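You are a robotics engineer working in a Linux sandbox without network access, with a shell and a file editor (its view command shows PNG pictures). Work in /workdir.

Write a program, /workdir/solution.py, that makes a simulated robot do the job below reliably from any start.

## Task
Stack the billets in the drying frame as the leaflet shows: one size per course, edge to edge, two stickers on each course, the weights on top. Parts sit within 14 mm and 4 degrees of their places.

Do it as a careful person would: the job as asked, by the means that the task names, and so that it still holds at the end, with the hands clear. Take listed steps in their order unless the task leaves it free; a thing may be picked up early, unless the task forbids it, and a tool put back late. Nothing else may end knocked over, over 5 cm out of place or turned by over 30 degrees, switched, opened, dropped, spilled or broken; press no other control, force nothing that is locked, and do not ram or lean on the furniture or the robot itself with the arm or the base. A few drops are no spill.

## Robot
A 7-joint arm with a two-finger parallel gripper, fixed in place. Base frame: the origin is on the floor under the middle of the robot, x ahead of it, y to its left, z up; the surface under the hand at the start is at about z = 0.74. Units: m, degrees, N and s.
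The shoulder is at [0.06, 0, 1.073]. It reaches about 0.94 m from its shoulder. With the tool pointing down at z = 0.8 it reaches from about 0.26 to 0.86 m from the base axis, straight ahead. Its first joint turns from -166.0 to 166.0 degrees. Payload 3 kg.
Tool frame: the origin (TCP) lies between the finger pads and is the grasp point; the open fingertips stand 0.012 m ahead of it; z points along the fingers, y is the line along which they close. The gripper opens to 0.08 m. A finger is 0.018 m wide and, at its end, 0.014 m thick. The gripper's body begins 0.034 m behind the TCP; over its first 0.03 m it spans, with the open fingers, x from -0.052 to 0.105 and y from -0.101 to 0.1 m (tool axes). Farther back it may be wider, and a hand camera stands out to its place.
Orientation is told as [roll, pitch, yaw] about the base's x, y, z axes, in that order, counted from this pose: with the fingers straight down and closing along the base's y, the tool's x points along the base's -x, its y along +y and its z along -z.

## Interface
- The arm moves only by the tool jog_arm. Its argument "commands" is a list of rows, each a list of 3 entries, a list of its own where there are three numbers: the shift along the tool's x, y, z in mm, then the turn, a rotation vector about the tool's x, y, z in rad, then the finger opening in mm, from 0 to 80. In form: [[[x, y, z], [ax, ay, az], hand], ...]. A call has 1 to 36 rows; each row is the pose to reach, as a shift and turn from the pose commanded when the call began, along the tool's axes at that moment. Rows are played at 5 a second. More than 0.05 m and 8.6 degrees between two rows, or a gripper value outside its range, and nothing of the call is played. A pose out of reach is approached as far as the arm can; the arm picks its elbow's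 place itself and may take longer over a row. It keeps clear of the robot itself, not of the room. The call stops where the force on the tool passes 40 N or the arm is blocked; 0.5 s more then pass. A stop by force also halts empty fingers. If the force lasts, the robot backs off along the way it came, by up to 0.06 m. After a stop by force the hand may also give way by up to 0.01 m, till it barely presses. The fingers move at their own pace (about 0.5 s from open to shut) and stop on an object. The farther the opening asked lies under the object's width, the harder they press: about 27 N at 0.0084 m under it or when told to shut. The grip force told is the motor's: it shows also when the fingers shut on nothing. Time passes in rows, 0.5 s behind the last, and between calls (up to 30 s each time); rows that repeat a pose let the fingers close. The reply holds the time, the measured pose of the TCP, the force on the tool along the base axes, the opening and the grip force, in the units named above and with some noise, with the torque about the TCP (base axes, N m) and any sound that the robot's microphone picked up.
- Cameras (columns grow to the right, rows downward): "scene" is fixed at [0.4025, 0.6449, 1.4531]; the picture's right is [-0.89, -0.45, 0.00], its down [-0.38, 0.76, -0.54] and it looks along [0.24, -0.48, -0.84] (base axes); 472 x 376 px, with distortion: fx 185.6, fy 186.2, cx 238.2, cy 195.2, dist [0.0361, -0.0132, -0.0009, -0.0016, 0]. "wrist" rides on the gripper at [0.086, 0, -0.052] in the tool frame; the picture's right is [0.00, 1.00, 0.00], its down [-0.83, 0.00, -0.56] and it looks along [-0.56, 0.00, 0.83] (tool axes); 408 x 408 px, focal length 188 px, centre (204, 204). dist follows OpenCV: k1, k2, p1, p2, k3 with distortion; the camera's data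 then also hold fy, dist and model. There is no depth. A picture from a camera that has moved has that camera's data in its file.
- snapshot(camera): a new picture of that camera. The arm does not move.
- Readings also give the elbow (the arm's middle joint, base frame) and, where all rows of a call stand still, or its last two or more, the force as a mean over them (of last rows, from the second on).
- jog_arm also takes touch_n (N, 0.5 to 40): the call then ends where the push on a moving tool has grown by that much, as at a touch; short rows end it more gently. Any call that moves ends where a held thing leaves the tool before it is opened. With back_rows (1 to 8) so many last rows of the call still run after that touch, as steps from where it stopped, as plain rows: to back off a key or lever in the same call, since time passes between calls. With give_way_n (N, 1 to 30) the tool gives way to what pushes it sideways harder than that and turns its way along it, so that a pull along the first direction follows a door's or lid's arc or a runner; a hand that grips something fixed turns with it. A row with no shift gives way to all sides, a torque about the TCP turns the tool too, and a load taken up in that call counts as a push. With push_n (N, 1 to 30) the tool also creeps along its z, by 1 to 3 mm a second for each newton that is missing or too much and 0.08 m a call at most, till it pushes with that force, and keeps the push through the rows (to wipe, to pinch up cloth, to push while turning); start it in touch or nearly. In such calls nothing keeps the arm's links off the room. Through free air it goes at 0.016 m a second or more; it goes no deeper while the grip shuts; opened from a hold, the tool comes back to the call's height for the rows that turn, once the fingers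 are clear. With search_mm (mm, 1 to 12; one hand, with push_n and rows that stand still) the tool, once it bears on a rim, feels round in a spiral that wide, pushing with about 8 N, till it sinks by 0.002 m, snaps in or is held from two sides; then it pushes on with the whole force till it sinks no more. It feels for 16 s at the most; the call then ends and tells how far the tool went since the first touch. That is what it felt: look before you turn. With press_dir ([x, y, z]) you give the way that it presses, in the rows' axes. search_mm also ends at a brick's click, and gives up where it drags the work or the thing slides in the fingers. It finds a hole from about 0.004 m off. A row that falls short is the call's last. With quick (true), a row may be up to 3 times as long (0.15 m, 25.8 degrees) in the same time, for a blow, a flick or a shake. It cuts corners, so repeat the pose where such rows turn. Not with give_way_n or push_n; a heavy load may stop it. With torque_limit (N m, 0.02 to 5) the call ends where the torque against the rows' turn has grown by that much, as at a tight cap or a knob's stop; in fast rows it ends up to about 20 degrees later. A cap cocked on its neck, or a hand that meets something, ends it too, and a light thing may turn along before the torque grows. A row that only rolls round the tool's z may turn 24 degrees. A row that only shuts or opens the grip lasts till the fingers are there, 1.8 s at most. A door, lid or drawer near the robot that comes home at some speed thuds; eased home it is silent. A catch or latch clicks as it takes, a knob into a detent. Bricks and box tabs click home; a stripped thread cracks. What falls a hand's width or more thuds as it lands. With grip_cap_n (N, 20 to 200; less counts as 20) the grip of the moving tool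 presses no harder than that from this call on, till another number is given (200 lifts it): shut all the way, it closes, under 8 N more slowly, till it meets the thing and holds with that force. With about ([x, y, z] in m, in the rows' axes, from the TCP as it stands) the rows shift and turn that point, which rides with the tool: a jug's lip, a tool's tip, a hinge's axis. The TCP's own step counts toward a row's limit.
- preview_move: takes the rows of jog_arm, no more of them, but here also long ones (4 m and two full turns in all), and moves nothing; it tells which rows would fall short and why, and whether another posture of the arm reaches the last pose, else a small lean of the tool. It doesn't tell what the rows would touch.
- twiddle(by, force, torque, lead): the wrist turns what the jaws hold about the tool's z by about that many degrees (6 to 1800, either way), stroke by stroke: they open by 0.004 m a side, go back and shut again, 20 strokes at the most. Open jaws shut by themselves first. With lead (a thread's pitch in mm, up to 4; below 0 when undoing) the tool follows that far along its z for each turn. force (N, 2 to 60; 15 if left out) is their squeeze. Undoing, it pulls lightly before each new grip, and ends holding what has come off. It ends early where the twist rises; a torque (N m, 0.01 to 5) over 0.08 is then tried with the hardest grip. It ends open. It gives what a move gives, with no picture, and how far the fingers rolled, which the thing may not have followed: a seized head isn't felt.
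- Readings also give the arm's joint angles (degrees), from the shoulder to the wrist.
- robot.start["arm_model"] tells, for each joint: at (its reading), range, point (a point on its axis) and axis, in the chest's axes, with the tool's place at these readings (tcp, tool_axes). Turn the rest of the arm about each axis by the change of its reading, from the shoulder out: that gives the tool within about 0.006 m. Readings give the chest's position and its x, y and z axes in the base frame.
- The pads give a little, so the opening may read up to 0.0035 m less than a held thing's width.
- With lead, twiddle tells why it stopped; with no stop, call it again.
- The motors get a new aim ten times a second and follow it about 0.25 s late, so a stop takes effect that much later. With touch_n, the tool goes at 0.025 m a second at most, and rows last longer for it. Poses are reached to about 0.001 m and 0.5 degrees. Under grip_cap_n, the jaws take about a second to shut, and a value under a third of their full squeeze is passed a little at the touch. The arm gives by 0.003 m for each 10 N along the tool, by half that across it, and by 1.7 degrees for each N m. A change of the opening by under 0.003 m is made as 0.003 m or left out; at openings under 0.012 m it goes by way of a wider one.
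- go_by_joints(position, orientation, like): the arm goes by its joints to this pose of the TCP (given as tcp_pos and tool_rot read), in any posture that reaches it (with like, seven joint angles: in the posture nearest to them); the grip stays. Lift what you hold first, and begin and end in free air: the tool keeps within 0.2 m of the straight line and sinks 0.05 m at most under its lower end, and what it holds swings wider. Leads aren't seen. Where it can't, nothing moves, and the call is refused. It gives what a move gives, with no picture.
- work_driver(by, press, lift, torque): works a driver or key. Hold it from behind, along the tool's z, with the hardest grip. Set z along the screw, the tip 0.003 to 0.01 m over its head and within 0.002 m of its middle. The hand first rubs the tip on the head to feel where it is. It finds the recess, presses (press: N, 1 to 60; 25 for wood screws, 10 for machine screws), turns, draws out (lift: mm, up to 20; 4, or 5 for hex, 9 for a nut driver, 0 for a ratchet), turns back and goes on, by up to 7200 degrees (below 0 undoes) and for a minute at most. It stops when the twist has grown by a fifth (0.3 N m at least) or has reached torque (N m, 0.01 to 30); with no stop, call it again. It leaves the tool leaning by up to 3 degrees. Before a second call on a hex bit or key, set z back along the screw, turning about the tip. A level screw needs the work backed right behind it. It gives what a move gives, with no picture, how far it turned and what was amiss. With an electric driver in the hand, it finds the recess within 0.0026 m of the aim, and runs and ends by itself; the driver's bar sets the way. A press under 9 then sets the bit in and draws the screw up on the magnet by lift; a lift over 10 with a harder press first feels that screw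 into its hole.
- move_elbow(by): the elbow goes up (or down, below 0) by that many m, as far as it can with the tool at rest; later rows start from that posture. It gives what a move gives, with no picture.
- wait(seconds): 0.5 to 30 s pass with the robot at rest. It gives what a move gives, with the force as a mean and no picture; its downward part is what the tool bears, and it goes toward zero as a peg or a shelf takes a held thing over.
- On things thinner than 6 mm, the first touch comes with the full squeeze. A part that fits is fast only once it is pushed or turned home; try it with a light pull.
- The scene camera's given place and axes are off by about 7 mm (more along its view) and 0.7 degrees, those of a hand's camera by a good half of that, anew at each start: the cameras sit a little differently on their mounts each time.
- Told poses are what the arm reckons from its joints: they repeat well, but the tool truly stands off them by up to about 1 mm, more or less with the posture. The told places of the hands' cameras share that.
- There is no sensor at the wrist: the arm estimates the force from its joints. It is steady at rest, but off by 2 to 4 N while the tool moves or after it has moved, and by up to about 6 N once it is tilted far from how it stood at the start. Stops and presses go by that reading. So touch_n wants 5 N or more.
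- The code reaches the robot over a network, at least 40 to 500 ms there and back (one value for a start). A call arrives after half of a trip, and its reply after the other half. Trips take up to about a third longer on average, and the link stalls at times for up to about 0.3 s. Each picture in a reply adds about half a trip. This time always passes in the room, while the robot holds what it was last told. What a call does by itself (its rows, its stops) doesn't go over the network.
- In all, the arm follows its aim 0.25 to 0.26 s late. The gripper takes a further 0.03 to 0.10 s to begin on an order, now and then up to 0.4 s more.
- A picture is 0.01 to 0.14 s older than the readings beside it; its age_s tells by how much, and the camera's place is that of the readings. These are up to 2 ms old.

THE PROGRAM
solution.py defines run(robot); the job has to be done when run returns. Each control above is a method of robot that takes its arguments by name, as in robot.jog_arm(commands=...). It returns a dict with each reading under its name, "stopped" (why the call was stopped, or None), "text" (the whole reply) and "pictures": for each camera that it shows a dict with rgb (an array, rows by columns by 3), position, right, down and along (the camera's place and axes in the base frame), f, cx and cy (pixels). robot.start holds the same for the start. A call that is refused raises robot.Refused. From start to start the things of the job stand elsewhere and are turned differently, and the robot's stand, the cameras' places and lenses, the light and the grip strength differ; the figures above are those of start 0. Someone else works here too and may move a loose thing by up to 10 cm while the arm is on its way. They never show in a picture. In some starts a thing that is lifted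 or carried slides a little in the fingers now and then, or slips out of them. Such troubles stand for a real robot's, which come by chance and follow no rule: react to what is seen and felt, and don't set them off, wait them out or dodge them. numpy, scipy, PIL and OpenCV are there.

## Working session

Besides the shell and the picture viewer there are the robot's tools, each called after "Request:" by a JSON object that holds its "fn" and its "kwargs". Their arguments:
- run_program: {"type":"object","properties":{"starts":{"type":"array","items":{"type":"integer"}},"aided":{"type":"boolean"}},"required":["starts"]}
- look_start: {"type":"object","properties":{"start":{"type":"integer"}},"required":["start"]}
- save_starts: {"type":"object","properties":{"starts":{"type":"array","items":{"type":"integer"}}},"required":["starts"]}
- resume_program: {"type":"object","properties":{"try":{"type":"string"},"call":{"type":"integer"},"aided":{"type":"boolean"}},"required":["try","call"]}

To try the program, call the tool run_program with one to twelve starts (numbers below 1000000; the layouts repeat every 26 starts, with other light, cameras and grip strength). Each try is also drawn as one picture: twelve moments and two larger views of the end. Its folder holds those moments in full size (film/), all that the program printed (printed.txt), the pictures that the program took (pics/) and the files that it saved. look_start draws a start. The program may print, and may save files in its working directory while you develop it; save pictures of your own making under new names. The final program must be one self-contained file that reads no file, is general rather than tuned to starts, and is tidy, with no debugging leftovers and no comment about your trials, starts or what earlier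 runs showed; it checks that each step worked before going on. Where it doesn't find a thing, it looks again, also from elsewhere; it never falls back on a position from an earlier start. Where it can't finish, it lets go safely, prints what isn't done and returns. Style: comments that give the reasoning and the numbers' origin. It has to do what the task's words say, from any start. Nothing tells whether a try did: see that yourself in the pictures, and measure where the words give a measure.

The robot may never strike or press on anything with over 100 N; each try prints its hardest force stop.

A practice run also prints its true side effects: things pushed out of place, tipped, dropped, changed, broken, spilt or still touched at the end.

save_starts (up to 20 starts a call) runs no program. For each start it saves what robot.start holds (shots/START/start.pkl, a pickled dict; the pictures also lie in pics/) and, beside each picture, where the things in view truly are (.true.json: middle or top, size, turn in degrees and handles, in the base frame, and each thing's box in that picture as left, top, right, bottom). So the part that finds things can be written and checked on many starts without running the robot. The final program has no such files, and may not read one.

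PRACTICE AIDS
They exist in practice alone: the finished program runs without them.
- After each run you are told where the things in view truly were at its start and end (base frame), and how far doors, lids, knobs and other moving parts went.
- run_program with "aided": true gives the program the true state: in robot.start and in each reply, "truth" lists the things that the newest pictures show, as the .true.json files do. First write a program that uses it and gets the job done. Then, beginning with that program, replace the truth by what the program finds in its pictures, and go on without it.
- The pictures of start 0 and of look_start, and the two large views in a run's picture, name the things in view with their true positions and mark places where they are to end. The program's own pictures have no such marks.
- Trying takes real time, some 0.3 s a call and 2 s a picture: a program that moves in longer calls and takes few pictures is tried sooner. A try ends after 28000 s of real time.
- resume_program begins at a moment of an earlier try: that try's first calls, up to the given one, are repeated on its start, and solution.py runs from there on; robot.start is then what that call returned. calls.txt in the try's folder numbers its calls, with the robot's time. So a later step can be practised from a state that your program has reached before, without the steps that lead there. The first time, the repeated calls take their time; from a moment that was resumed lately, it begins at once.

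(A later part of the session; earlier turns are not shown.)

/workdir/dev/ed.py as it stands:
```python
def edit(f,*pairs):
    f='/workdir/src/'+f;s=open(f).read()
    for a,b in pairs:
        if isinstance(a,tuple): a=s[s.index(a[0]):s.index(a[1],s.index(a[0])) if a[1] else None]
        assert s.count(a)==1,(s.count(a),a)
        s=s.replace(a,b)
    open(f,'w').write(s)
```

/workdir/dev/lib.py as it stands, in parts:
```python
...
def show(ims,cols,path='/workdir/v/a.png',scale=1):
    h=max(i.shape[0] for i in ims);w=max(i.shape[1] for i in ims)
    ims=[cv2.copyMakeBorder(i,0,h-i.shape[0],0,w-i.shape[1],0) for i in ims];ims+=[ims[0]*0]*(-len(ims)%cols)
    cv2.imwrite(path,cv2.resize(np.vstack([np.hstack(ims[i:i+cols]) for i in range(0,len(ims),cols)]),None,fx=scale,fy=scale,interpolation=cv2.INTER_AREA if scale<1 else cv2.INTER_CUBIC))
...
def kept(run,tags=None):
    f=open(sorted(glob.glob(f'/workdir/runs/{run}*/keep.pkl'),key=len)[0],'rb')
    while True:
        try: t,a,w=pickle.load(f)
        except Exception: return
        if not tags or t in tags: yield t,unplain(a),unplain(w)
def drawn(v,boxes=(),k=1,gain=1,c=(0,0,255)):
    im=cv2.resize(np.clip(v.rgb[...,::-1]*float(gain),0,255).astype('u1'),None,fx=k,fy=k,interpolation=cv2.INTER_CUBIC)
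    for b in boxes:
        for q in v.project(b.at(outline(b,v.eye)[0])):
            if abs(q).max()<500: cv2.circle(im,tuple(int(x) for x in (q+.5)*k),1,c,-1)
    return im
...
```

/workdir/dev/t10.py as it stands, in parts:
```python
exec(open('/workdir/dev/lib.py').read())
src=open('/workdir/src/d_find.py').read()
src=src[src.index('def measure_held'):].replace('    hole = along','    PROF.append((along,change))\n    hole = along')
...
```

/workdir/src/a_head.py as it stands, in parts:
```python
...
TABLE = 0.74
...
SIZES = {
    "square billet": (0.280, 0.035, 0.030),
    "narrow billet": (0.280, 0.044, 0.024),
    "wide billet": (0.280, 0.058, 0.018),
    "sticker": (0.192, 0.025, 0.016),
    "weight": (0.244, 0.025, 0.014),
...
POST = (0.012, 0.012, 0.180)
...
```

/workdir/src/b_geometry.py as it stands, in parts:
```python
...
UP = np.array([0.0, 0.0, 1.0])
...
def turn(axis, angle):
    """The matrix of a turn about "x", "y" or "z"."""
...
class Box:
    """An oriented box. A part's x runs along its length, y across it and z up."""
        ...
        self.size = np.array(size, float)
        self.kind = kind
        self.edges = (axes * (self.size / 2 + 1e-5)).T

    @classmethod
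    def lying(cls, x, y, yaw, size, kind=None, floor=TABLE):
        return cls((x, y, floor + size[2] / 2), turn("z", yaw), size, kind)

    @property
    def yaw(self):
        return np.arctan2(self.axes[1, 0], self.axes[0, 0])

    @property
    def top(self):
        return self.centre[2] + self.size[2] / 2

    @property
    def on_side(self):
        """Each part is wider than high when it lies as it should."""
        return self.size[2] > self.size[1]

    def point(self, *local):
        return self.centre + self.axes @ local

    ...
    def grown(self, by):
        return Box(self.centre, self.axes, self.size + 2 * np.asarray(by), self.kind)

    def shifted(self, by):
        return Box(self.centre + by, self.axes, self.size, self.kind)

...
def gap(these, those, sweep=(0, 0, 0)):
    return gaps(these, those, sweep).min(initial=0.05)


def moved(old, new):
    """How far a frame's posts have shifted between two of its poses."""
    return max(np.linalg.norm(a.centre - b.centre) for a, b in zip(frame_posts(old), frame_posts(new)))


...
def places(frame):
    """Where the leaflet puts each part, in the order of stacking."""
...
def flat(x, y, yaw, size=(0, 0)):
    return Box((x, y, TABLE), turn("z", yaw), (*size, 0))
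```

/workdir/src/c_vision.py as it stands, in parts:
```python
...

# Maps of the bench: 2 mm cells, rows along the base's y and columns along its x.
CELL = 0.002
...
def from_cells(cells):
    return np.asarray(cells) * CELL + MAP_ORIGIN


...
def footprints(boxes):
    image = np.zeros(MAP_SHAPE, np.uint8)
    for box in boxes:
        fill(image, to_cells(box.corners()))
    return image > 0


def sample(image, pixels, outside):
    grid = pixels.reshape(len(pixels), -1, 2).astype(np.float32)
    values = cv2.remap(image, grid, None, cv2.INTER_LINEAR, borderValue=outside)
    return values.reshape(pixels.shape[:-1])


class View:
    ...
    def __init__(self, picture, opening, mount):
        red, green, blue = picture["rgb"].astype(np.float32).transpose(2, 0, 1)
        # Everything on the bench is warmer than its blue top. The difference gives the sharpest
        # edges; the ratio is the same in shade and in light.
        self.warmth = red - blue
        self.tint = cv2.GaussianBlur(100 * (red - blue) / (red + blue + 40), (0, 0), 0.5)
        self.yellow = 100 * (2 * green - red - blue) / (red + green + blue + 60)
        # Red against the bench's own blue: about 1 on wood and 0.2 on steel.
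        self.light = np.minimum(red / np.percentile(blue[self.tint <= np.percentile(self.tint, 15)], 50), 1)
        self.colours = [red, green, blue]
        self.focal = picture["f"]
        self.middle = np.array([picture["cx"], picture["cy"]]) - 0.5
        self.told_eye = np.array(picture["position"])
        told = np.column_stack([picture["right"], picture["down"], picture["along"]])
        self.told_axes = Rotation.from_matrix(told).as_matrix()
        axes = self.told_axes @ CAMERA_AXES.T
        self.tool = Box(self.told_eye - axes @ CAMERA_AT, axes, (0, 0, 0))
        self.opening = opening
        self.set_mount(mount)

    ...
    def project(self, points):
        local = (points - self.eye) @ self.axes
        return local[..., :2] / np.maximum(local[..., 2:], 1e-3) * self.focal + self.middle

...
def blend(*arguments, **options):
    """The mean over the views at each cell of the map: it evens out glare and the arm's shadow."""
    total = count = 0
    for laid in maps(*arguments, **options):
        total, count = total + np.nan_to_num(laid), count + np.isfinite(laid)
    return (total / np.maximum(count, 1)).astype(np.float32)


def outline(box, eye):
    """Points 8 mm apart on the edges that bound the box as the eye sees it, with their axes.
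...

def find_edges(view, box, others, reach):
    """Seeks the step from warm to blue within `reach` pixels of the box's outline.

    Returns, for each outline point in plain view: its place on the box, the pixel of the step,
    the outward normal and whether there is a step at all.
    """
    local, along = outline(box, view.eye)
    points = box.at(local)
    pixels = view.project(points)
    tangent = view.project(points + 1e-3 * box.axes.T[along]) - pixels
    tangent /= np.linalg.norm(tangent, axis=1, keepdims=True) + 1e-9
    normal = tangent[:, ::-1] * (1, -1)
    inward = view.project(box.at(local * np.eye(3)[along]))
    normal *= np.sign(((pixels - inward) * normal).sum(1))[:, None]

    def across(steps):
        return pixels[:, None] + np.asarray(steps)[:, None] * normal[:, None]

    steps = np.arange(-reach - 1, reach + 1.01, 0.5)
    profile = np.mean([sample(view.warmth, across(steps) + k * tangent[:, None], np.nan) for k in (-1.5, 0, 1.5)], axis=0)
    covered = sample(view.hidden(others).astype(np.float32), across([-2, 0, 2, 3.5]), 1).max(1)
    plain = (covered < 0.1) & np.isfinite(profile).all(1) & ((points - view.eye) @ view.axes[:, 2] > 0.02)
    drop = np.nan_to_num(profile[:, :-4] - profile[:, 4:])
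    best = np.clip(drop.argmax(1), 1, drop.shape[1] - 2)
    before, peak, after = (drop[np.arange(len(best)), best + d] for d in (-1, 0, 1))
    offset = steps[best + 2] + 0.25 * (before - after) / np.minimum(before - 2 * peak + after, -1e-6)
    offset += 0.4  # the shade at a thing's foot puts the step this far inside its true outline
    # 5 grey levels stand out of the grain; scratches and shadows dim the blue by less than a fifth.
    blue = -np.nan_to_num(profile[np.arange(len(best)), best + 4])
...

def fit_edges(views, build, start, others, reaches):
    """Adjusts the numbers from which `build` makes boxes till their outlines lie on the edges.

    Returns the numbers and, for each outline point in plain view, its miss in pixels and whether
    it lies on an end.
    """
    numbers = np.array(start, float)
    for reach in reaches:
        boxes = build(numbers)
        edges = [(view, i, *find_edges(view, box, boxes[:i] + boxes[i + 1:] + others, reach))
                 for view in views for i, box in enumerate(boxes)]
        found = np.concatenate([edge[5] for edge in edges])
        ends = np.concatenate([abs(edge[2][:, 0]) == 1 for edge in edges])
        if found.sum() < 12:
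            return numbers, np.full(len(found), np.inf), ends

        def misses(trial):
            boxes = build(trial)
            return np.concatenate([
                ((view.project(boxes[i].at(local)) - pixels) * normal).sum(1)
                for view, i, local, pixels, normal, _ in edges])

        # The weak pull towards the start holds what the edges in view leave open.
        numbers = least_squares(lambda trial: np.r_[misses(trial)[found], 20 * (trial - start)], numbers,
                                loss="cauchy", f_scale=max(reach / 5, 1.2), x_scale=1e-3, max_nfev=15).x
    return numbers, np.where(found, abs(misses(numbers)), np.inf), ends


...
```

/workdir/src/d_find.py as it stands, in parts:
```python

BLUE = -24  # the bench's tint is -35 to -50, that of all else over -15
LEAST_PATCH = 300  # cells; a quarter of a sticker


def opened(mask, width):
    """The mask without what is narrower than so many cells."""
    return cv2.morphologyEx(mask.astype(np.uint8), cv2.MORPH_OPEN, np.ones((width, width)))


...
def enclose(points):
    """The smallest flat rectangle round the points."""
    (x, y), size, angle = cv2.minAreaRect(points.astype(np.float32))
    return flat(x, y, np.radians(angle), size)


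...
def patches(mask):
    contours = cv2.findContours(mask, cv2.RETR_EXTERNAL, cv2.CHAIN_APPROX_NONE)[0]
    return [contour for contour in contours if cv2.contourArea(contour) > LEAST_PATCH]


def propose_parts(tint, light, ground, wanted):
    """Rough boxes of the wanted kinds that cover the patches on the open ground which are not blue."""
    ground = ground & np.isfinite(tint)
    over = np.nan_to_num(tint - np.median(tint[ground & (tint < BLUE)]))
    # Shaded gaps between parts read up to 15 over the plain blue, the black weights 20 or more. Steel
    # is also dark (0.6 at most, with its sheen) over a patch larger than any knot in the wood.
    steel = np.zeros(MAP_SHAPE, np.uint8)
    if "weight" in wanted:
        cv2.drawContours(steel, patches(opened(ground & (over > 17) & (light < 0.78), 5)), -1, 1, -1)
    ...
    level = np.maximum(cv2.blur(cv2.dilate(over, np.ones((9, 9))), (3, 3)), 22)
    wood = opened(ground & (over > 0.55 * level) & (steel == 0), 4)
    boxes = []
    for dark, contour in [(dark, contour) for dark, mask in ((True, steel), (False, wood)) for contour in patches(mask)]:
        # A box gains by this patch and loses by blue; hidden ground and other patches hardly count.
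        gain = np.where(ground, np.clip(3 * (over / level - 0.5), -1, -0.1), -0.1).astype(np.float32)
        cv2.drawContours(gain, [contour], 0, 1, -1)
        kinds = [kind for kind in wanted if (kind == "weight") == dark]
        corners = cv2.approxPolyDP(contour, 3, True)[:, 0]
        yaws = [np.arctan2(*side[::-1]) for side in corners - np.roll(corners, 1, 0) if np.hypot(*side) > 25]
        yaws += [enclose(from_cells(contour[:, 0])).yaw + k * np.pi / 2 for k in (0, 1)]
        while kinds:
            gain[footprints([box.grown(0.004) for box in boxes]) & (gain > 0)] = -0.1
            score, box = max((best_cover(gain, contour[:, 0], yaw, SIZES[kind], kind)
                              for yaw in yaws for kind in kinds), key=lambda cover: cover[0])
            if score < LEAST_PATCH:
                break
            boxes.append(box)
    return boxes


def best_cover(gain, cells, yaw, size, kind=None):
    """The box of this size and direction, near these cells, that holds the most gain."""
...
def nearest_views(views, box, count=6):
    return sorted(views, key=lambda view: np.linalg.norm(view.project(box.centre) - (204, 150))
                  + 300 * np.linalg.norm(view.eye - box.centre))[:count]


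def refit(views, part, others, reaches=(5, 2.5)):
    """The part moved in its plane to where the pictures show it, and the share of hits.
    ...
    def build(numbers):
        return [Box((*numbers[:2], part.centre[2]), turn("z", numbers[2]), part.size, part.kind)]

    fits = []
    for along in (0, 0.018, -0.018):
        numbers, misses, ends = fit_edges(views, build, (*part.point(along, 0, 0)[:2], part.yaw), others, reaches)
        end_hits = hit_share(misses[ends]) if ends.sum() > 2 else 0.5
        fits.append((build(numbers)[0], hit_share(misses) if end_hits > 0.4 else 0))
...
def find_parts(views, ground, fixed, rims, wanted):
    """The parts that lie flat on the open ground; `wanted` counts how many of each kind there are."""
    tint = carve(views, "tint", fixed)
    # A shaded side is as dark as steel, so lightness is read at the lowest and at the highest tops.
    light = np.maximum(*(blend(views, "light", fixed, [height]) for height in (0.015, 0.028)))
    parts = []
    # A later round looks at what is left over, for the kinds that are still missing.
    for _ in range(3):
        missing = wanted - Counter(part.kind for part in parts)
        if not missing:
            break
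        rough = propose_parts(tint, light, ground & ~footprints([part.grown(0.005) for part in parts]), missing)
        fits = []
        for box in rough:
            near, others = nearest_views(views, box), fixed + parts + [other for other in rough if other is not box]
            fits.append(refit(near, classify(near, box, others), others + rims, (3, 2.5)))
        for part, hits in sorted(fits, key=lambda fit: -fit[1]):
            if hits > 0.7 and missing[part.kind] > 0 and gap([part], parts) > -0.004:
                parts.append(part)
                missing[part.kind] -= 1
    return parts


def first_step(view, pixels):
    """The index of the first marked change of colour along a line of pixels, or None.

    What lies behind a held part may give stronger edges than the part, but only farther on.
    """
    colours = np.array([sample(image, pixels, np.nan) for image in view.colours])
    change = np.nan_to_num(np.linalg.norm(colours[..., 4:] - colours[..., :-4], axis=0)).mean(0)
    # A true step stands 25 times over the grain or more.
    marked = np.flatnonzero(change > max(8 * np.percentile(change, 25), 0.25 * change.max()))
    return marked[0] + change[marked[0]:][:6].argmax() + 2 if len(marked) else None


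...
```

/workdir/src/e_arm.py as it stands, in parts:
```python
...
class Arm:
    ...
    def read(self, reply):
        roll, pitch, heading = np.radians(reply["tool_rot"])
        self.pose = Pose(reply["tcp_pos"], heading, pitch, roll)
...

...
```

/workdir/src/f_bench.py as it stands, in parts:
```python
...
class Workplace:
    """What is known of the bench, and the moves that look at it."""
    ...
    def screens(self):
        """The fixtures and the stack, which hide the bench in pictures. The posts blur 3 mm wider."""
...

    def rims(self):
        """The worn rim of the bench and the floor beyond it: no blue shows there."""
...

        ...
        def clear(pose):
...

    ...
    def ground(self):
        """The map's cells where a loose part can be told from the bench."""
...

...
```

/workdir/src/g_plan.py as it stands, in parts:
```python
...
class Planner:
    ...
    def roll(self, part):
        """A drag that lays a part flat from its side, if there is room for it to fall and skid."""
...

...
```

View /workdir/v/a.png

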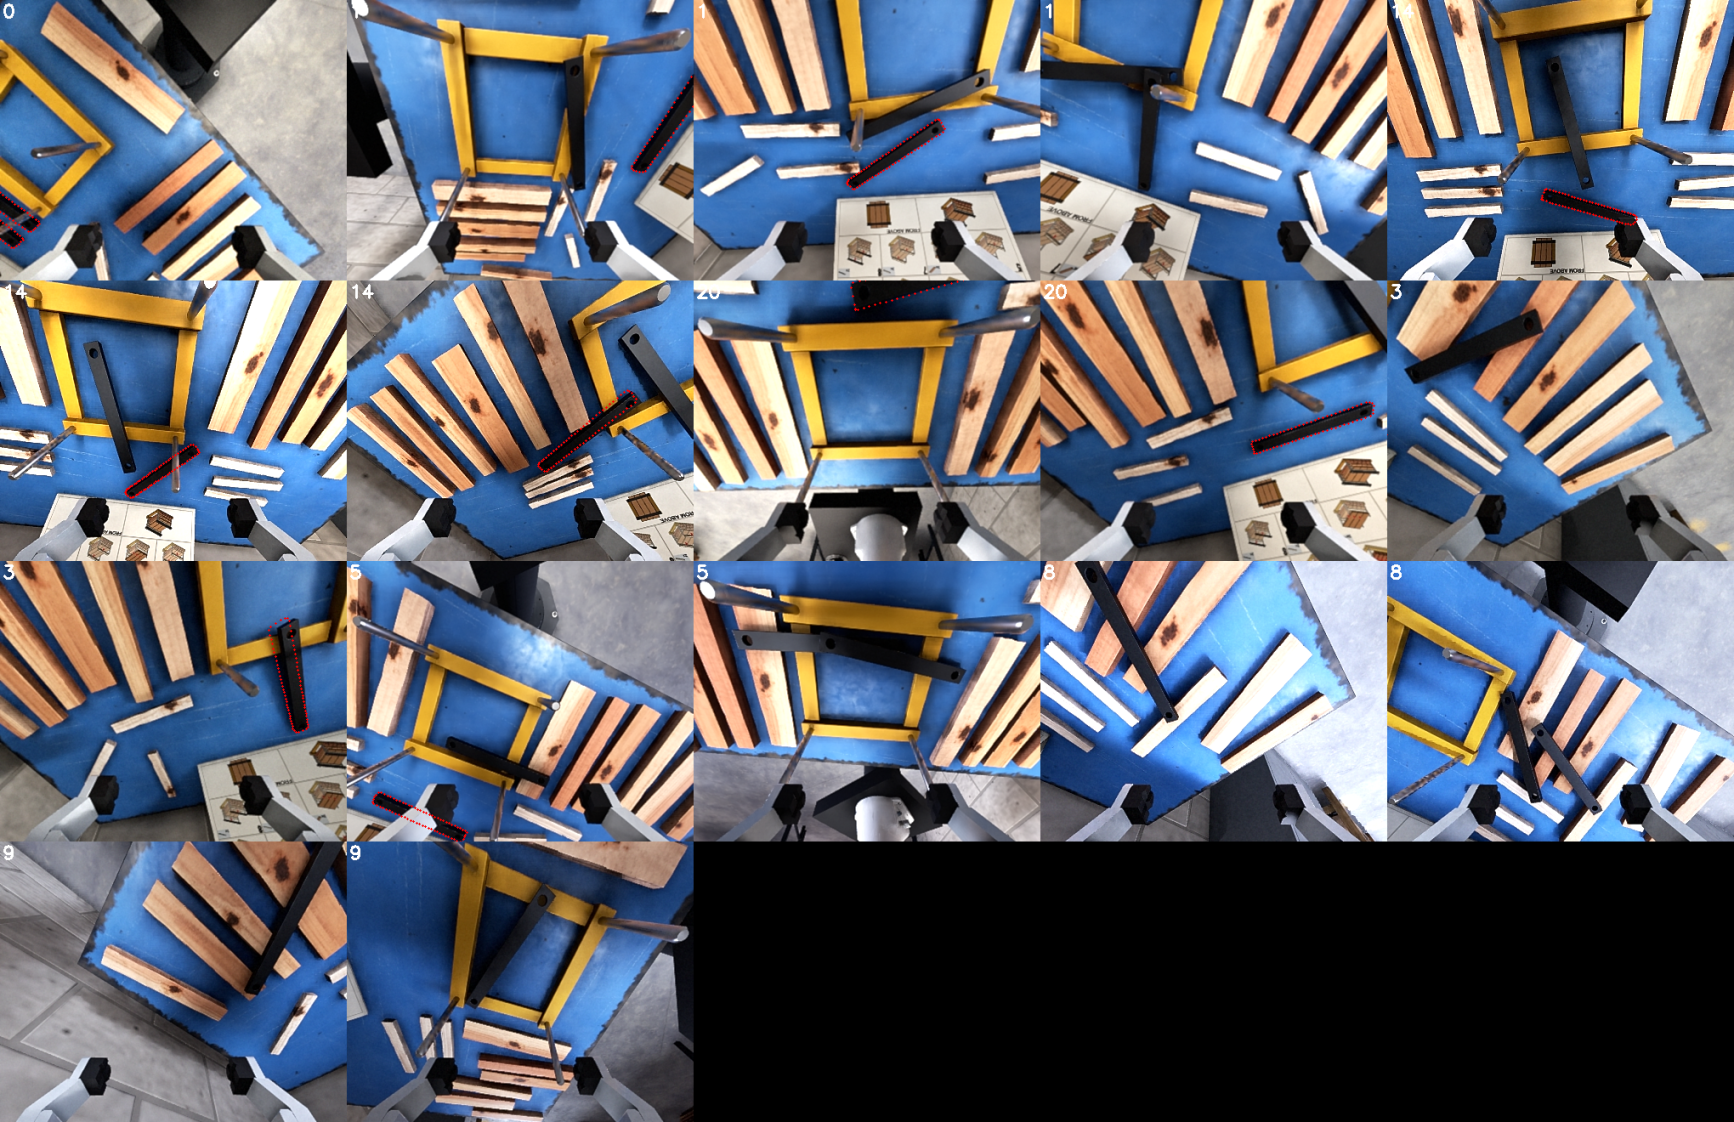

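```bash
cd /workdir && cp -r src /tmp/src_before_stray && python - <<'E'
exec(open('dev/ed.py').read())
edit('b_geometry.py',('''    def point(self, *local):''','''    @property
    def propped(self):
        """Whether the part lies on something other than the bench."""
        return self.centre[2] > TABLE + self.size[2] / 2 + 0.001

    def point(self, *local):'''),
('''def moved(old, new):''','''def reaching(height, boxes):
    """Those of the boxes that reach above this height."""
    return [box for box in boxes if box.corners()[:, 2].max() > height]


def moved(old, new):'''))
edit('c_vision.py',('''        self.colours = [red, green, blue]
''','''        # On wood or on the frame, a weight shows by being dark and of no colour.
        self.dark = -np.maximum(red, blue)
        self.steel = ((self.light < 0.55) & (self.tint > BLUE) & (self.tint < 8)).astype(np.float32)
        self.colours = [red, green, blue]
'''),
('''# Maps of the bench:''','''BLUE = -24  # the bench's tint is -35 to -50, that of all else over -15

# Maps of the bench:'''),
('''def find_edges(view, box, others, reach):
    """Seeks the step from warm to blue within `reach` pixels of the box's outline.
''','''def find_edges(view, box, others, reach, feature="warmth"):
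    """Seeks the step down in a feature within `reach` pixels of the box's outline.
'''),
('''    profile = np.mean([sample(view.warmth, across(steps) + k * tangent[:, None], np.nan) for k in (-1.5, 0, 1.5)], axis=0)
''','''    profile = np.mean([sample(getattr(view, feature), across(steps) + k * tangent[:, None], np.nan)
                       for k in (-1.5, 0, 1.5)], axis=0)
'''),
('def fit_edges(views, build, start, others, reaches):','def fit_edges(views, build, start, others, reaches, feature="warmth"):'),
('boxes[i + 1:] + others, reach))','boxes[i + 1:] + others, reach, feature))'))
edit('d_find.py',('''BLUE = -24  # the bench's tint is -35 to -50, that of all else over -15
''',''),
('''        corners = cv2.approxPolyDP(contour, 3, True)[:, 0]
        yaws = [np.arctan2(*side[::-1]) for side in corners - np.roll(corners, 1, 0) if np.hypot(*side) > 25]
        yaws += [enclose(from_cells(contour[:, 0])).yaw + k * np.pi / 2 for k in (0, 1)]
''',''),
('for yaw in yaws for kind in kinds), key','for yaw in directions(contour) for kind in kinds), key'),
('''def propose_parts(''','''def directions(contour):
    """The directions in which a part may lie in this patch: along its long sides or its whole."""
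    corners = cv2.approxPolyDP(contour, 3, True)[:, 0]
    yaws = [np.arctan2(*side[::-1]) for side in corners - np.roll(corners, 1, 0) if np.hypot(*side) > 25]
    return yaws + [enclose(from_cells(contour[:, 0])).yaw + k * np.pi / 2 for k in (0, 1)]


def propose_parts('''),
('''        return [Box((*numbers[:2], part.centre[2]), turn("z", numbers[2]), part.size, part.kind)]

    fits = []
    for along in (0, 0.018, -0.018):
        numbers, misses, ends = fit_edges(views, build, (*part.point(along, 0, 0)[:2], part.yaw), others, reaches)
''','''        return [Box((*numbers[:2], part.centre[2]), turn("z", numbers[2]) @ part.axes, part.size, part.kind)]

    others, feature = (reaching(part.top, others), "dark") if part.propped else (others, "warmth")
    fits = []
    for along in (0, 0.018, -0.018):
        numbers, misses, ends = fit_edges(views, build, (*part.point(along, 0, 0)[:2], 0), others, reaches, feature)
'''),
('''        for part, hits in sorted(fits, key=lambda fit: -fit[1]):
            if hits > 0.7 and missing[part.kind] > 0 and gap([part], parts) > -0.004:
''','''        # Where a weight's outline cuts into something else, it does not lie flat.
        for part, hits in sorted(fits, key=lambda fit: (fit[0].kind == "weight", -fit[1])):
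            if hits > 0.7 and missing[part.kind] > 0 and gap([part], parts + fixed) > -0.006:
'''),
('''def first_step(''','''def find_propped(views, ground, solids):
    """A weight that has fallen on other things, at any height up to the post tops; or None."""
    size, rough = SIZES["weight"], []
    for height in np.arange(0.02, POST[2] + 0.015, 0.012):
        steel = np.where(ground, blend(views, "steel", reaching(TABLE + height, solids), [height]), 0)
        for contour in patches(opened(steel > 0.5, 4)):
            score, box = max((best_cover(steel - 0.3, contour[:, 0], yaw, size) for yaw in directions(contour)),
                             key=lambda cover: cover[0])
            rough.append((score, box.shifted((height - size[2]) * UP)))

    def build(numbers):
        return [Box(numbers[:3], turn("z", numbers[3]) @ turn("y", numbers[4]), size, "weight")]

    fits = []
    for (_, box), slope in itertools.product(sorted(rough, key=lambda cover: -cover[0])[:4], (0, 0.2, -0.2)):
        near = nearest_views(views, box)
        numbers, *_ = fit_edges(near, build, (*box.centre, box.yaw, slope), reaching(box.top + 0.01, solids),
                                (12, 8, 5, 3), "dark")
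        fits.append(refit(near, *build(numbers), solids, (3, 2.5)))
        note(" fit", _ and 0, fits[-1][0].centre * 1e3, np.degrees(numbers[3:]), fits[-1][1])  # DEV
    weight, hits = max(fits, key=lambda fit: fit[1], default=(None, 0))
    return weight if hits > 0.7 else None


def first_step('''))
E
cat > dev/t32.py <<'E'
exec(open('/workdir/dev/lib.py').read())
import os,re
from multiprocessing import Pool
def job(a):
    r,k=a;t,(V,b,stack),(frame,bench,leaf,loose)=list(kept(r,['resurvey']))[k]
    w=Workplace.__new__(Workplace);w.frame,w.bench,w.leaflet,w.stack=frame,bench,leaf,stack
    wanted=Counter(p.kind for p in places(frame)[len(stack):]);P=find_parts(V,w.ground(),w.screens(),w.rims(),wanted);miss=wanted-Counter(p.kind for p in P)
    out=[];ims=[];t0=time.time();global note
    def note(*a): out.append((np.round(a[2]).astype(int).tolist(),np.round(a[3]).tolist(),round(a[4],2)))
    s=f'{r} {k} {dict(miss)}'
    for _ in range(miss['weight']):
        out.clear();g=footprints([bench.grown((-.02,-.02,0))])&~footprints([p.grown(.005) for p in P+stack if p.kind=='weight'])
        x=find_propped(V,g,w.screens()+P)
        s+='\n   %s %s'%(max(out,key=lambda o:o[2],default=None),sorted([float(o[2]) for o in out])[::-1][:6])
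        if x:
            s+=' gap %.1f'%(gap([x],w.screens()+P)*1e3);P.append(x);v=nearest_views(V,x)[0];c=np.clip(v.project(x.centre).astype(int),130,278)
            ims.append(drawn(v,[x],1,1.3)[c[1]-130:c[1]+130,c[0]-130:c[0]+130])
    return s+' %.0fs'%(time.time()-t0),ims
J=[(os.path.basename(d),k) for d in sorted(glob.glob('runs/%s_*'%sys.argv[1])) for k,_ in enumerate(kept(os.path.basename(d),['resurvey']))]
I=[]
with Pool(2) as p:
    for s,ims in p.imap(job,J):
        if '{}' not in s: print(s)
        I+=ims
show(I,7)
E
sed -i 's/note(" fit", _ and 0, /note(" fit", 0, /' src/d_find.py; time OMP_NUM_THREADS=1 python dev/t32.py 037
```

```text
037_start0 2 {'weight': 1}
   ([519, 691, 803], [175.0, 3.0], 0) [0.0, 0.0, 0.0, 0.0, 0.0, 0.0] 15s
037_start1 0 {'weight': 1}
   ([596, 30, 776], [-71.0, 0.0], np.float64(0.95)) [0.95, 0.95, 0.95, 0.95, 0.95, 0.95] gap -1.1 14s
037_start1 1 {'weight': 1}
   ([601, 737, 746], [-1.0, -2.0], 0) [0.0, 0.0, 0.0, 0.0, 0.0, 0.0] 14s
037_start1 2 {'weight': 2}
   ([544, 733, 750], [175.0, 5.0], 0) [0.0, 0.0, 0.0, 0.0, 0.0, 0.0]
   ([544, 733, 750], [175.0, 5.0], 0) [0.0, 0.0, 0.0, 0.0, 0.0, 0.0] 28s
037_start14 0 {'weight': 1}
   ([633, 680, 753], [174.0, 7.0], np.float64(0.37)) [0.37, 0.0, 0.0, 0.0, 0.0, 0.0] 13s
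037_start14 1 {'weight': 1}
   ([620, 678, 752], [9.0, 9.0], np.float64(0.24)) [0.24, 0.0, 0.0, 0.0, 0.0, 0.0] 13s
037_start14 2 {'weight': 2}
   ([683, -177, 758], [111.0, -5.0], np.float64(0.95)) [0.95, 0.95, 0.95, 0.95, 0.95, 0.95] gap 0.9
   ([647, -16, 773], [19.0, -12.0], np.float64(0.97)) [0.97, 0.97, 0.97, 0.97, 0.97, 0.97] gap 0.4 29s
037_start20 1 {'weight': 1}
   ([644, 686, 745], [181.0, 0.0], 0) [0.0, 0.0, 0.0, 0.0, 0.0, 0.0] 17s
037_start20 2 {'weight': 1}
   ([492, 631, 865], [183.0, 0.0], 0) [0.0, 0.0, 0.0, 0.0, 0.0, 0.0] 16s
037_start3 0 {'weight': 1}
   ([647, 686, 744], [179.0, 3.0], 0) [0.0, 0.0, 0.0, 0.0, 0.0, 0.0] 18s
037_start3 1 {'weight': 2}
   ([674, 36, 756], [12.0, 5.0], np.float64(0.94)) [0.94, 0.94, 0.94, 0.0, 0.0, 0.0] gap -0.3
   ([560, 670, 761], [-8.0, -10.0], 0) [0.0, 0.0, 0.0, 0.0, 0.0, 0.0] 34s
037_start5 0 {'weight': 1}
   ([515, -225, 760], [49.0, -6.0], np.float64(0.8)) [0.8, 0.8, 0.79, 0.0, 0.0, 0.0] gap -0.0 15s
037_start5 1 {'weight': 2}
   ([422, -305, 767], [39.0, -4.0], np.float64(0.61)) [0.61, 0.6, 0.6, 0.6, 0.6, 0.6]
   ([422, -305, 767], [39.0, -4.0], np.float64(0.61)) [0.61, 0.6, 0.6, 0.6, 0.6, 0.6] 36s
037_start8 0 {'weight': 1}
   ([577, 627, 767], [1.0, 3.0], 0) [0.0, 0.0, 0.0, 0.0, 0.0, 0.0] 17s
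037_start8 1 {'weight': 2}
   ([262, 75, 817], [93.0, 2.0], 0) [0.0, 0.0, 0.0, 0.0, 0.0, 0.0]
   ([262, 75, 817], [93.0, 2.0], 0) [0.0, 0.0, 0.0, 0.0, 0.0, 0.0] 31s
037_start9 0 {'weight': 1}
   ([192, -510, 776], [71.0, 0.0], np.float64(0.81)) [0.81, 0.81, 0.81, 0.8, 0.8, 0.8] gap -0.8 15s
037_start9 1 {'weight': 2}
   ([482, -270, 763], [21.0, -0.0], np.float64(0.75)) [0.75, 0.75, 0.75, 0.52, 0.52, 0.52] gap 0.8
   ([192, -510, 777], [72.0, -0.0], np.float64(0.78)) [0.78, 0.78, 0.78, 0.52, 0.52, 0.52] gap -0.4 27s
real	4m38.908s
user	8m27.366s
sys	0m14.844s
```

View /workdir/v/a.png

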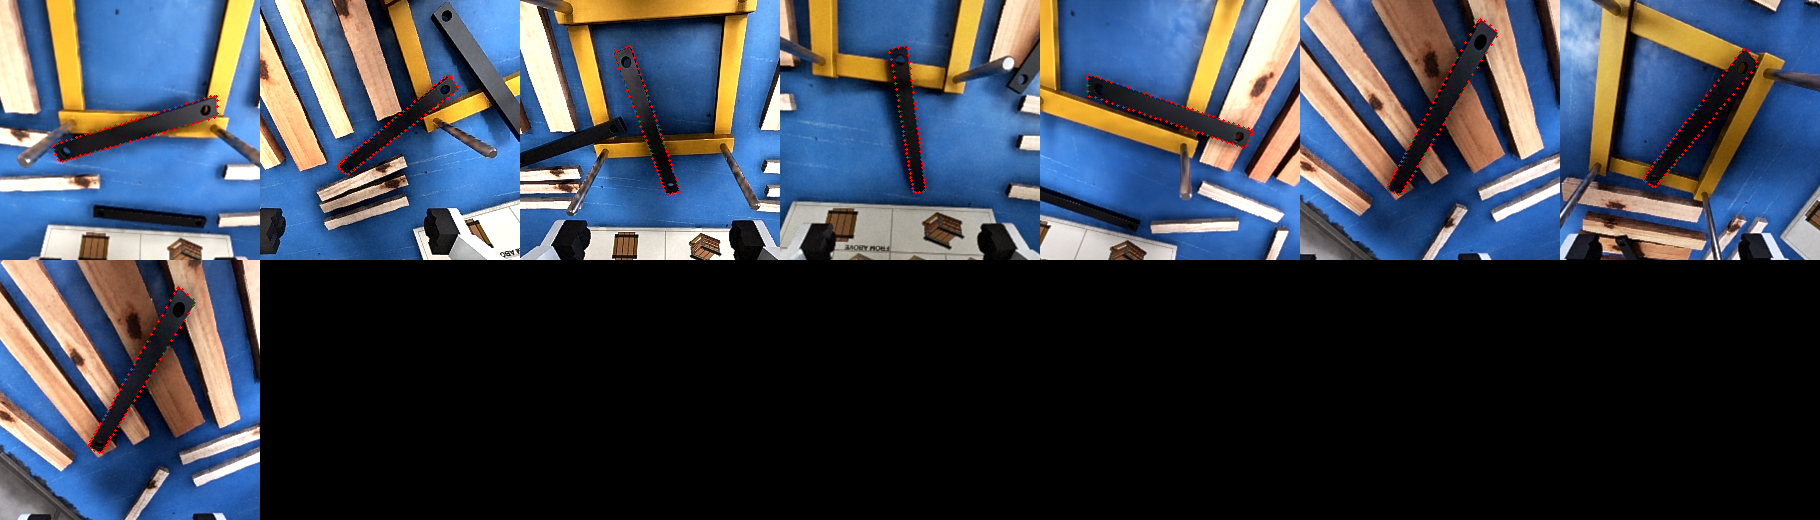

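```bash
cd /workdir && ls && ls src dev && wc -l src/*.py && cat dev/build.py && cat dev/ed.py
```

```text
dev
pics
runs
shots
solution.py
src
start0
v
dev:
base.py
build.py
cal0.pkl
cal12.pkl
cal13.pkl
cal16.pkl
cal17.pkl
cal19.pkl
cal2.pkl
cal23.pkl
cal4.pkl
cal5.pkl
cal6.pkl
cal7.pkl
cols.py
devtools.py
ed.py
fitframe.py
fixleaf.py
hand.py
leaf.py
lib.py
log.py
mkworlds.py
regress.py
sim.py
stats.py
t1.py
t10.py
t11.py
t12.py
t13.py
t14.py
t2.py
t20.py
t21.py
t22.py
t23.py
t24.py
t25.py
t26.py
t27.py
t28.py
t29.py
t3.py
t30.py
t31.py
t32.py
t4.py
t5.py
t6.py
t7.py
t8.py
t9.py
vis.py
worlds.pkl
x_drag.py
x_drop.py
x_esc.py
x_exp.py
x_exp2.py
x_survey.py
x_thread.py

src:
a_head.py
b_geometry.py
c_vision.py
d_find.py
e_arm.py
f_bench.py
g_plan.py
h_work.py
   45 src/a_head.py
  162 src/b_geometry.py
  215 src/c_vision.py
  299 src/d_find.py
  221 src/e_arm.py
  168 src/f_bench.py
  264 src/g_plan.py
  340 src/h_work.py
 1714 total
import sys,glob
s=''.join(open(f).read() for f in sorted(glob.glob('/workdir/src/*.py')))
for extra in sys.argv[1:]: s+='\n\n'+open(extra).read()
open('/workdir/solution.py','w').write(s)
def edit(f,*pairs):
    f='/workdir/src/'+f;s=open(f).read()
    for a,b in pairs:
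        if isinstance(a,tuple): a=s[s.index(a[0]):s.index(a[1],s.index(a[0])) if a[1] else None]
        assert s.count(a)==1,(s.count(a),a)
        s=s.replace(a,b)
    open(f,'w').write(s)
```

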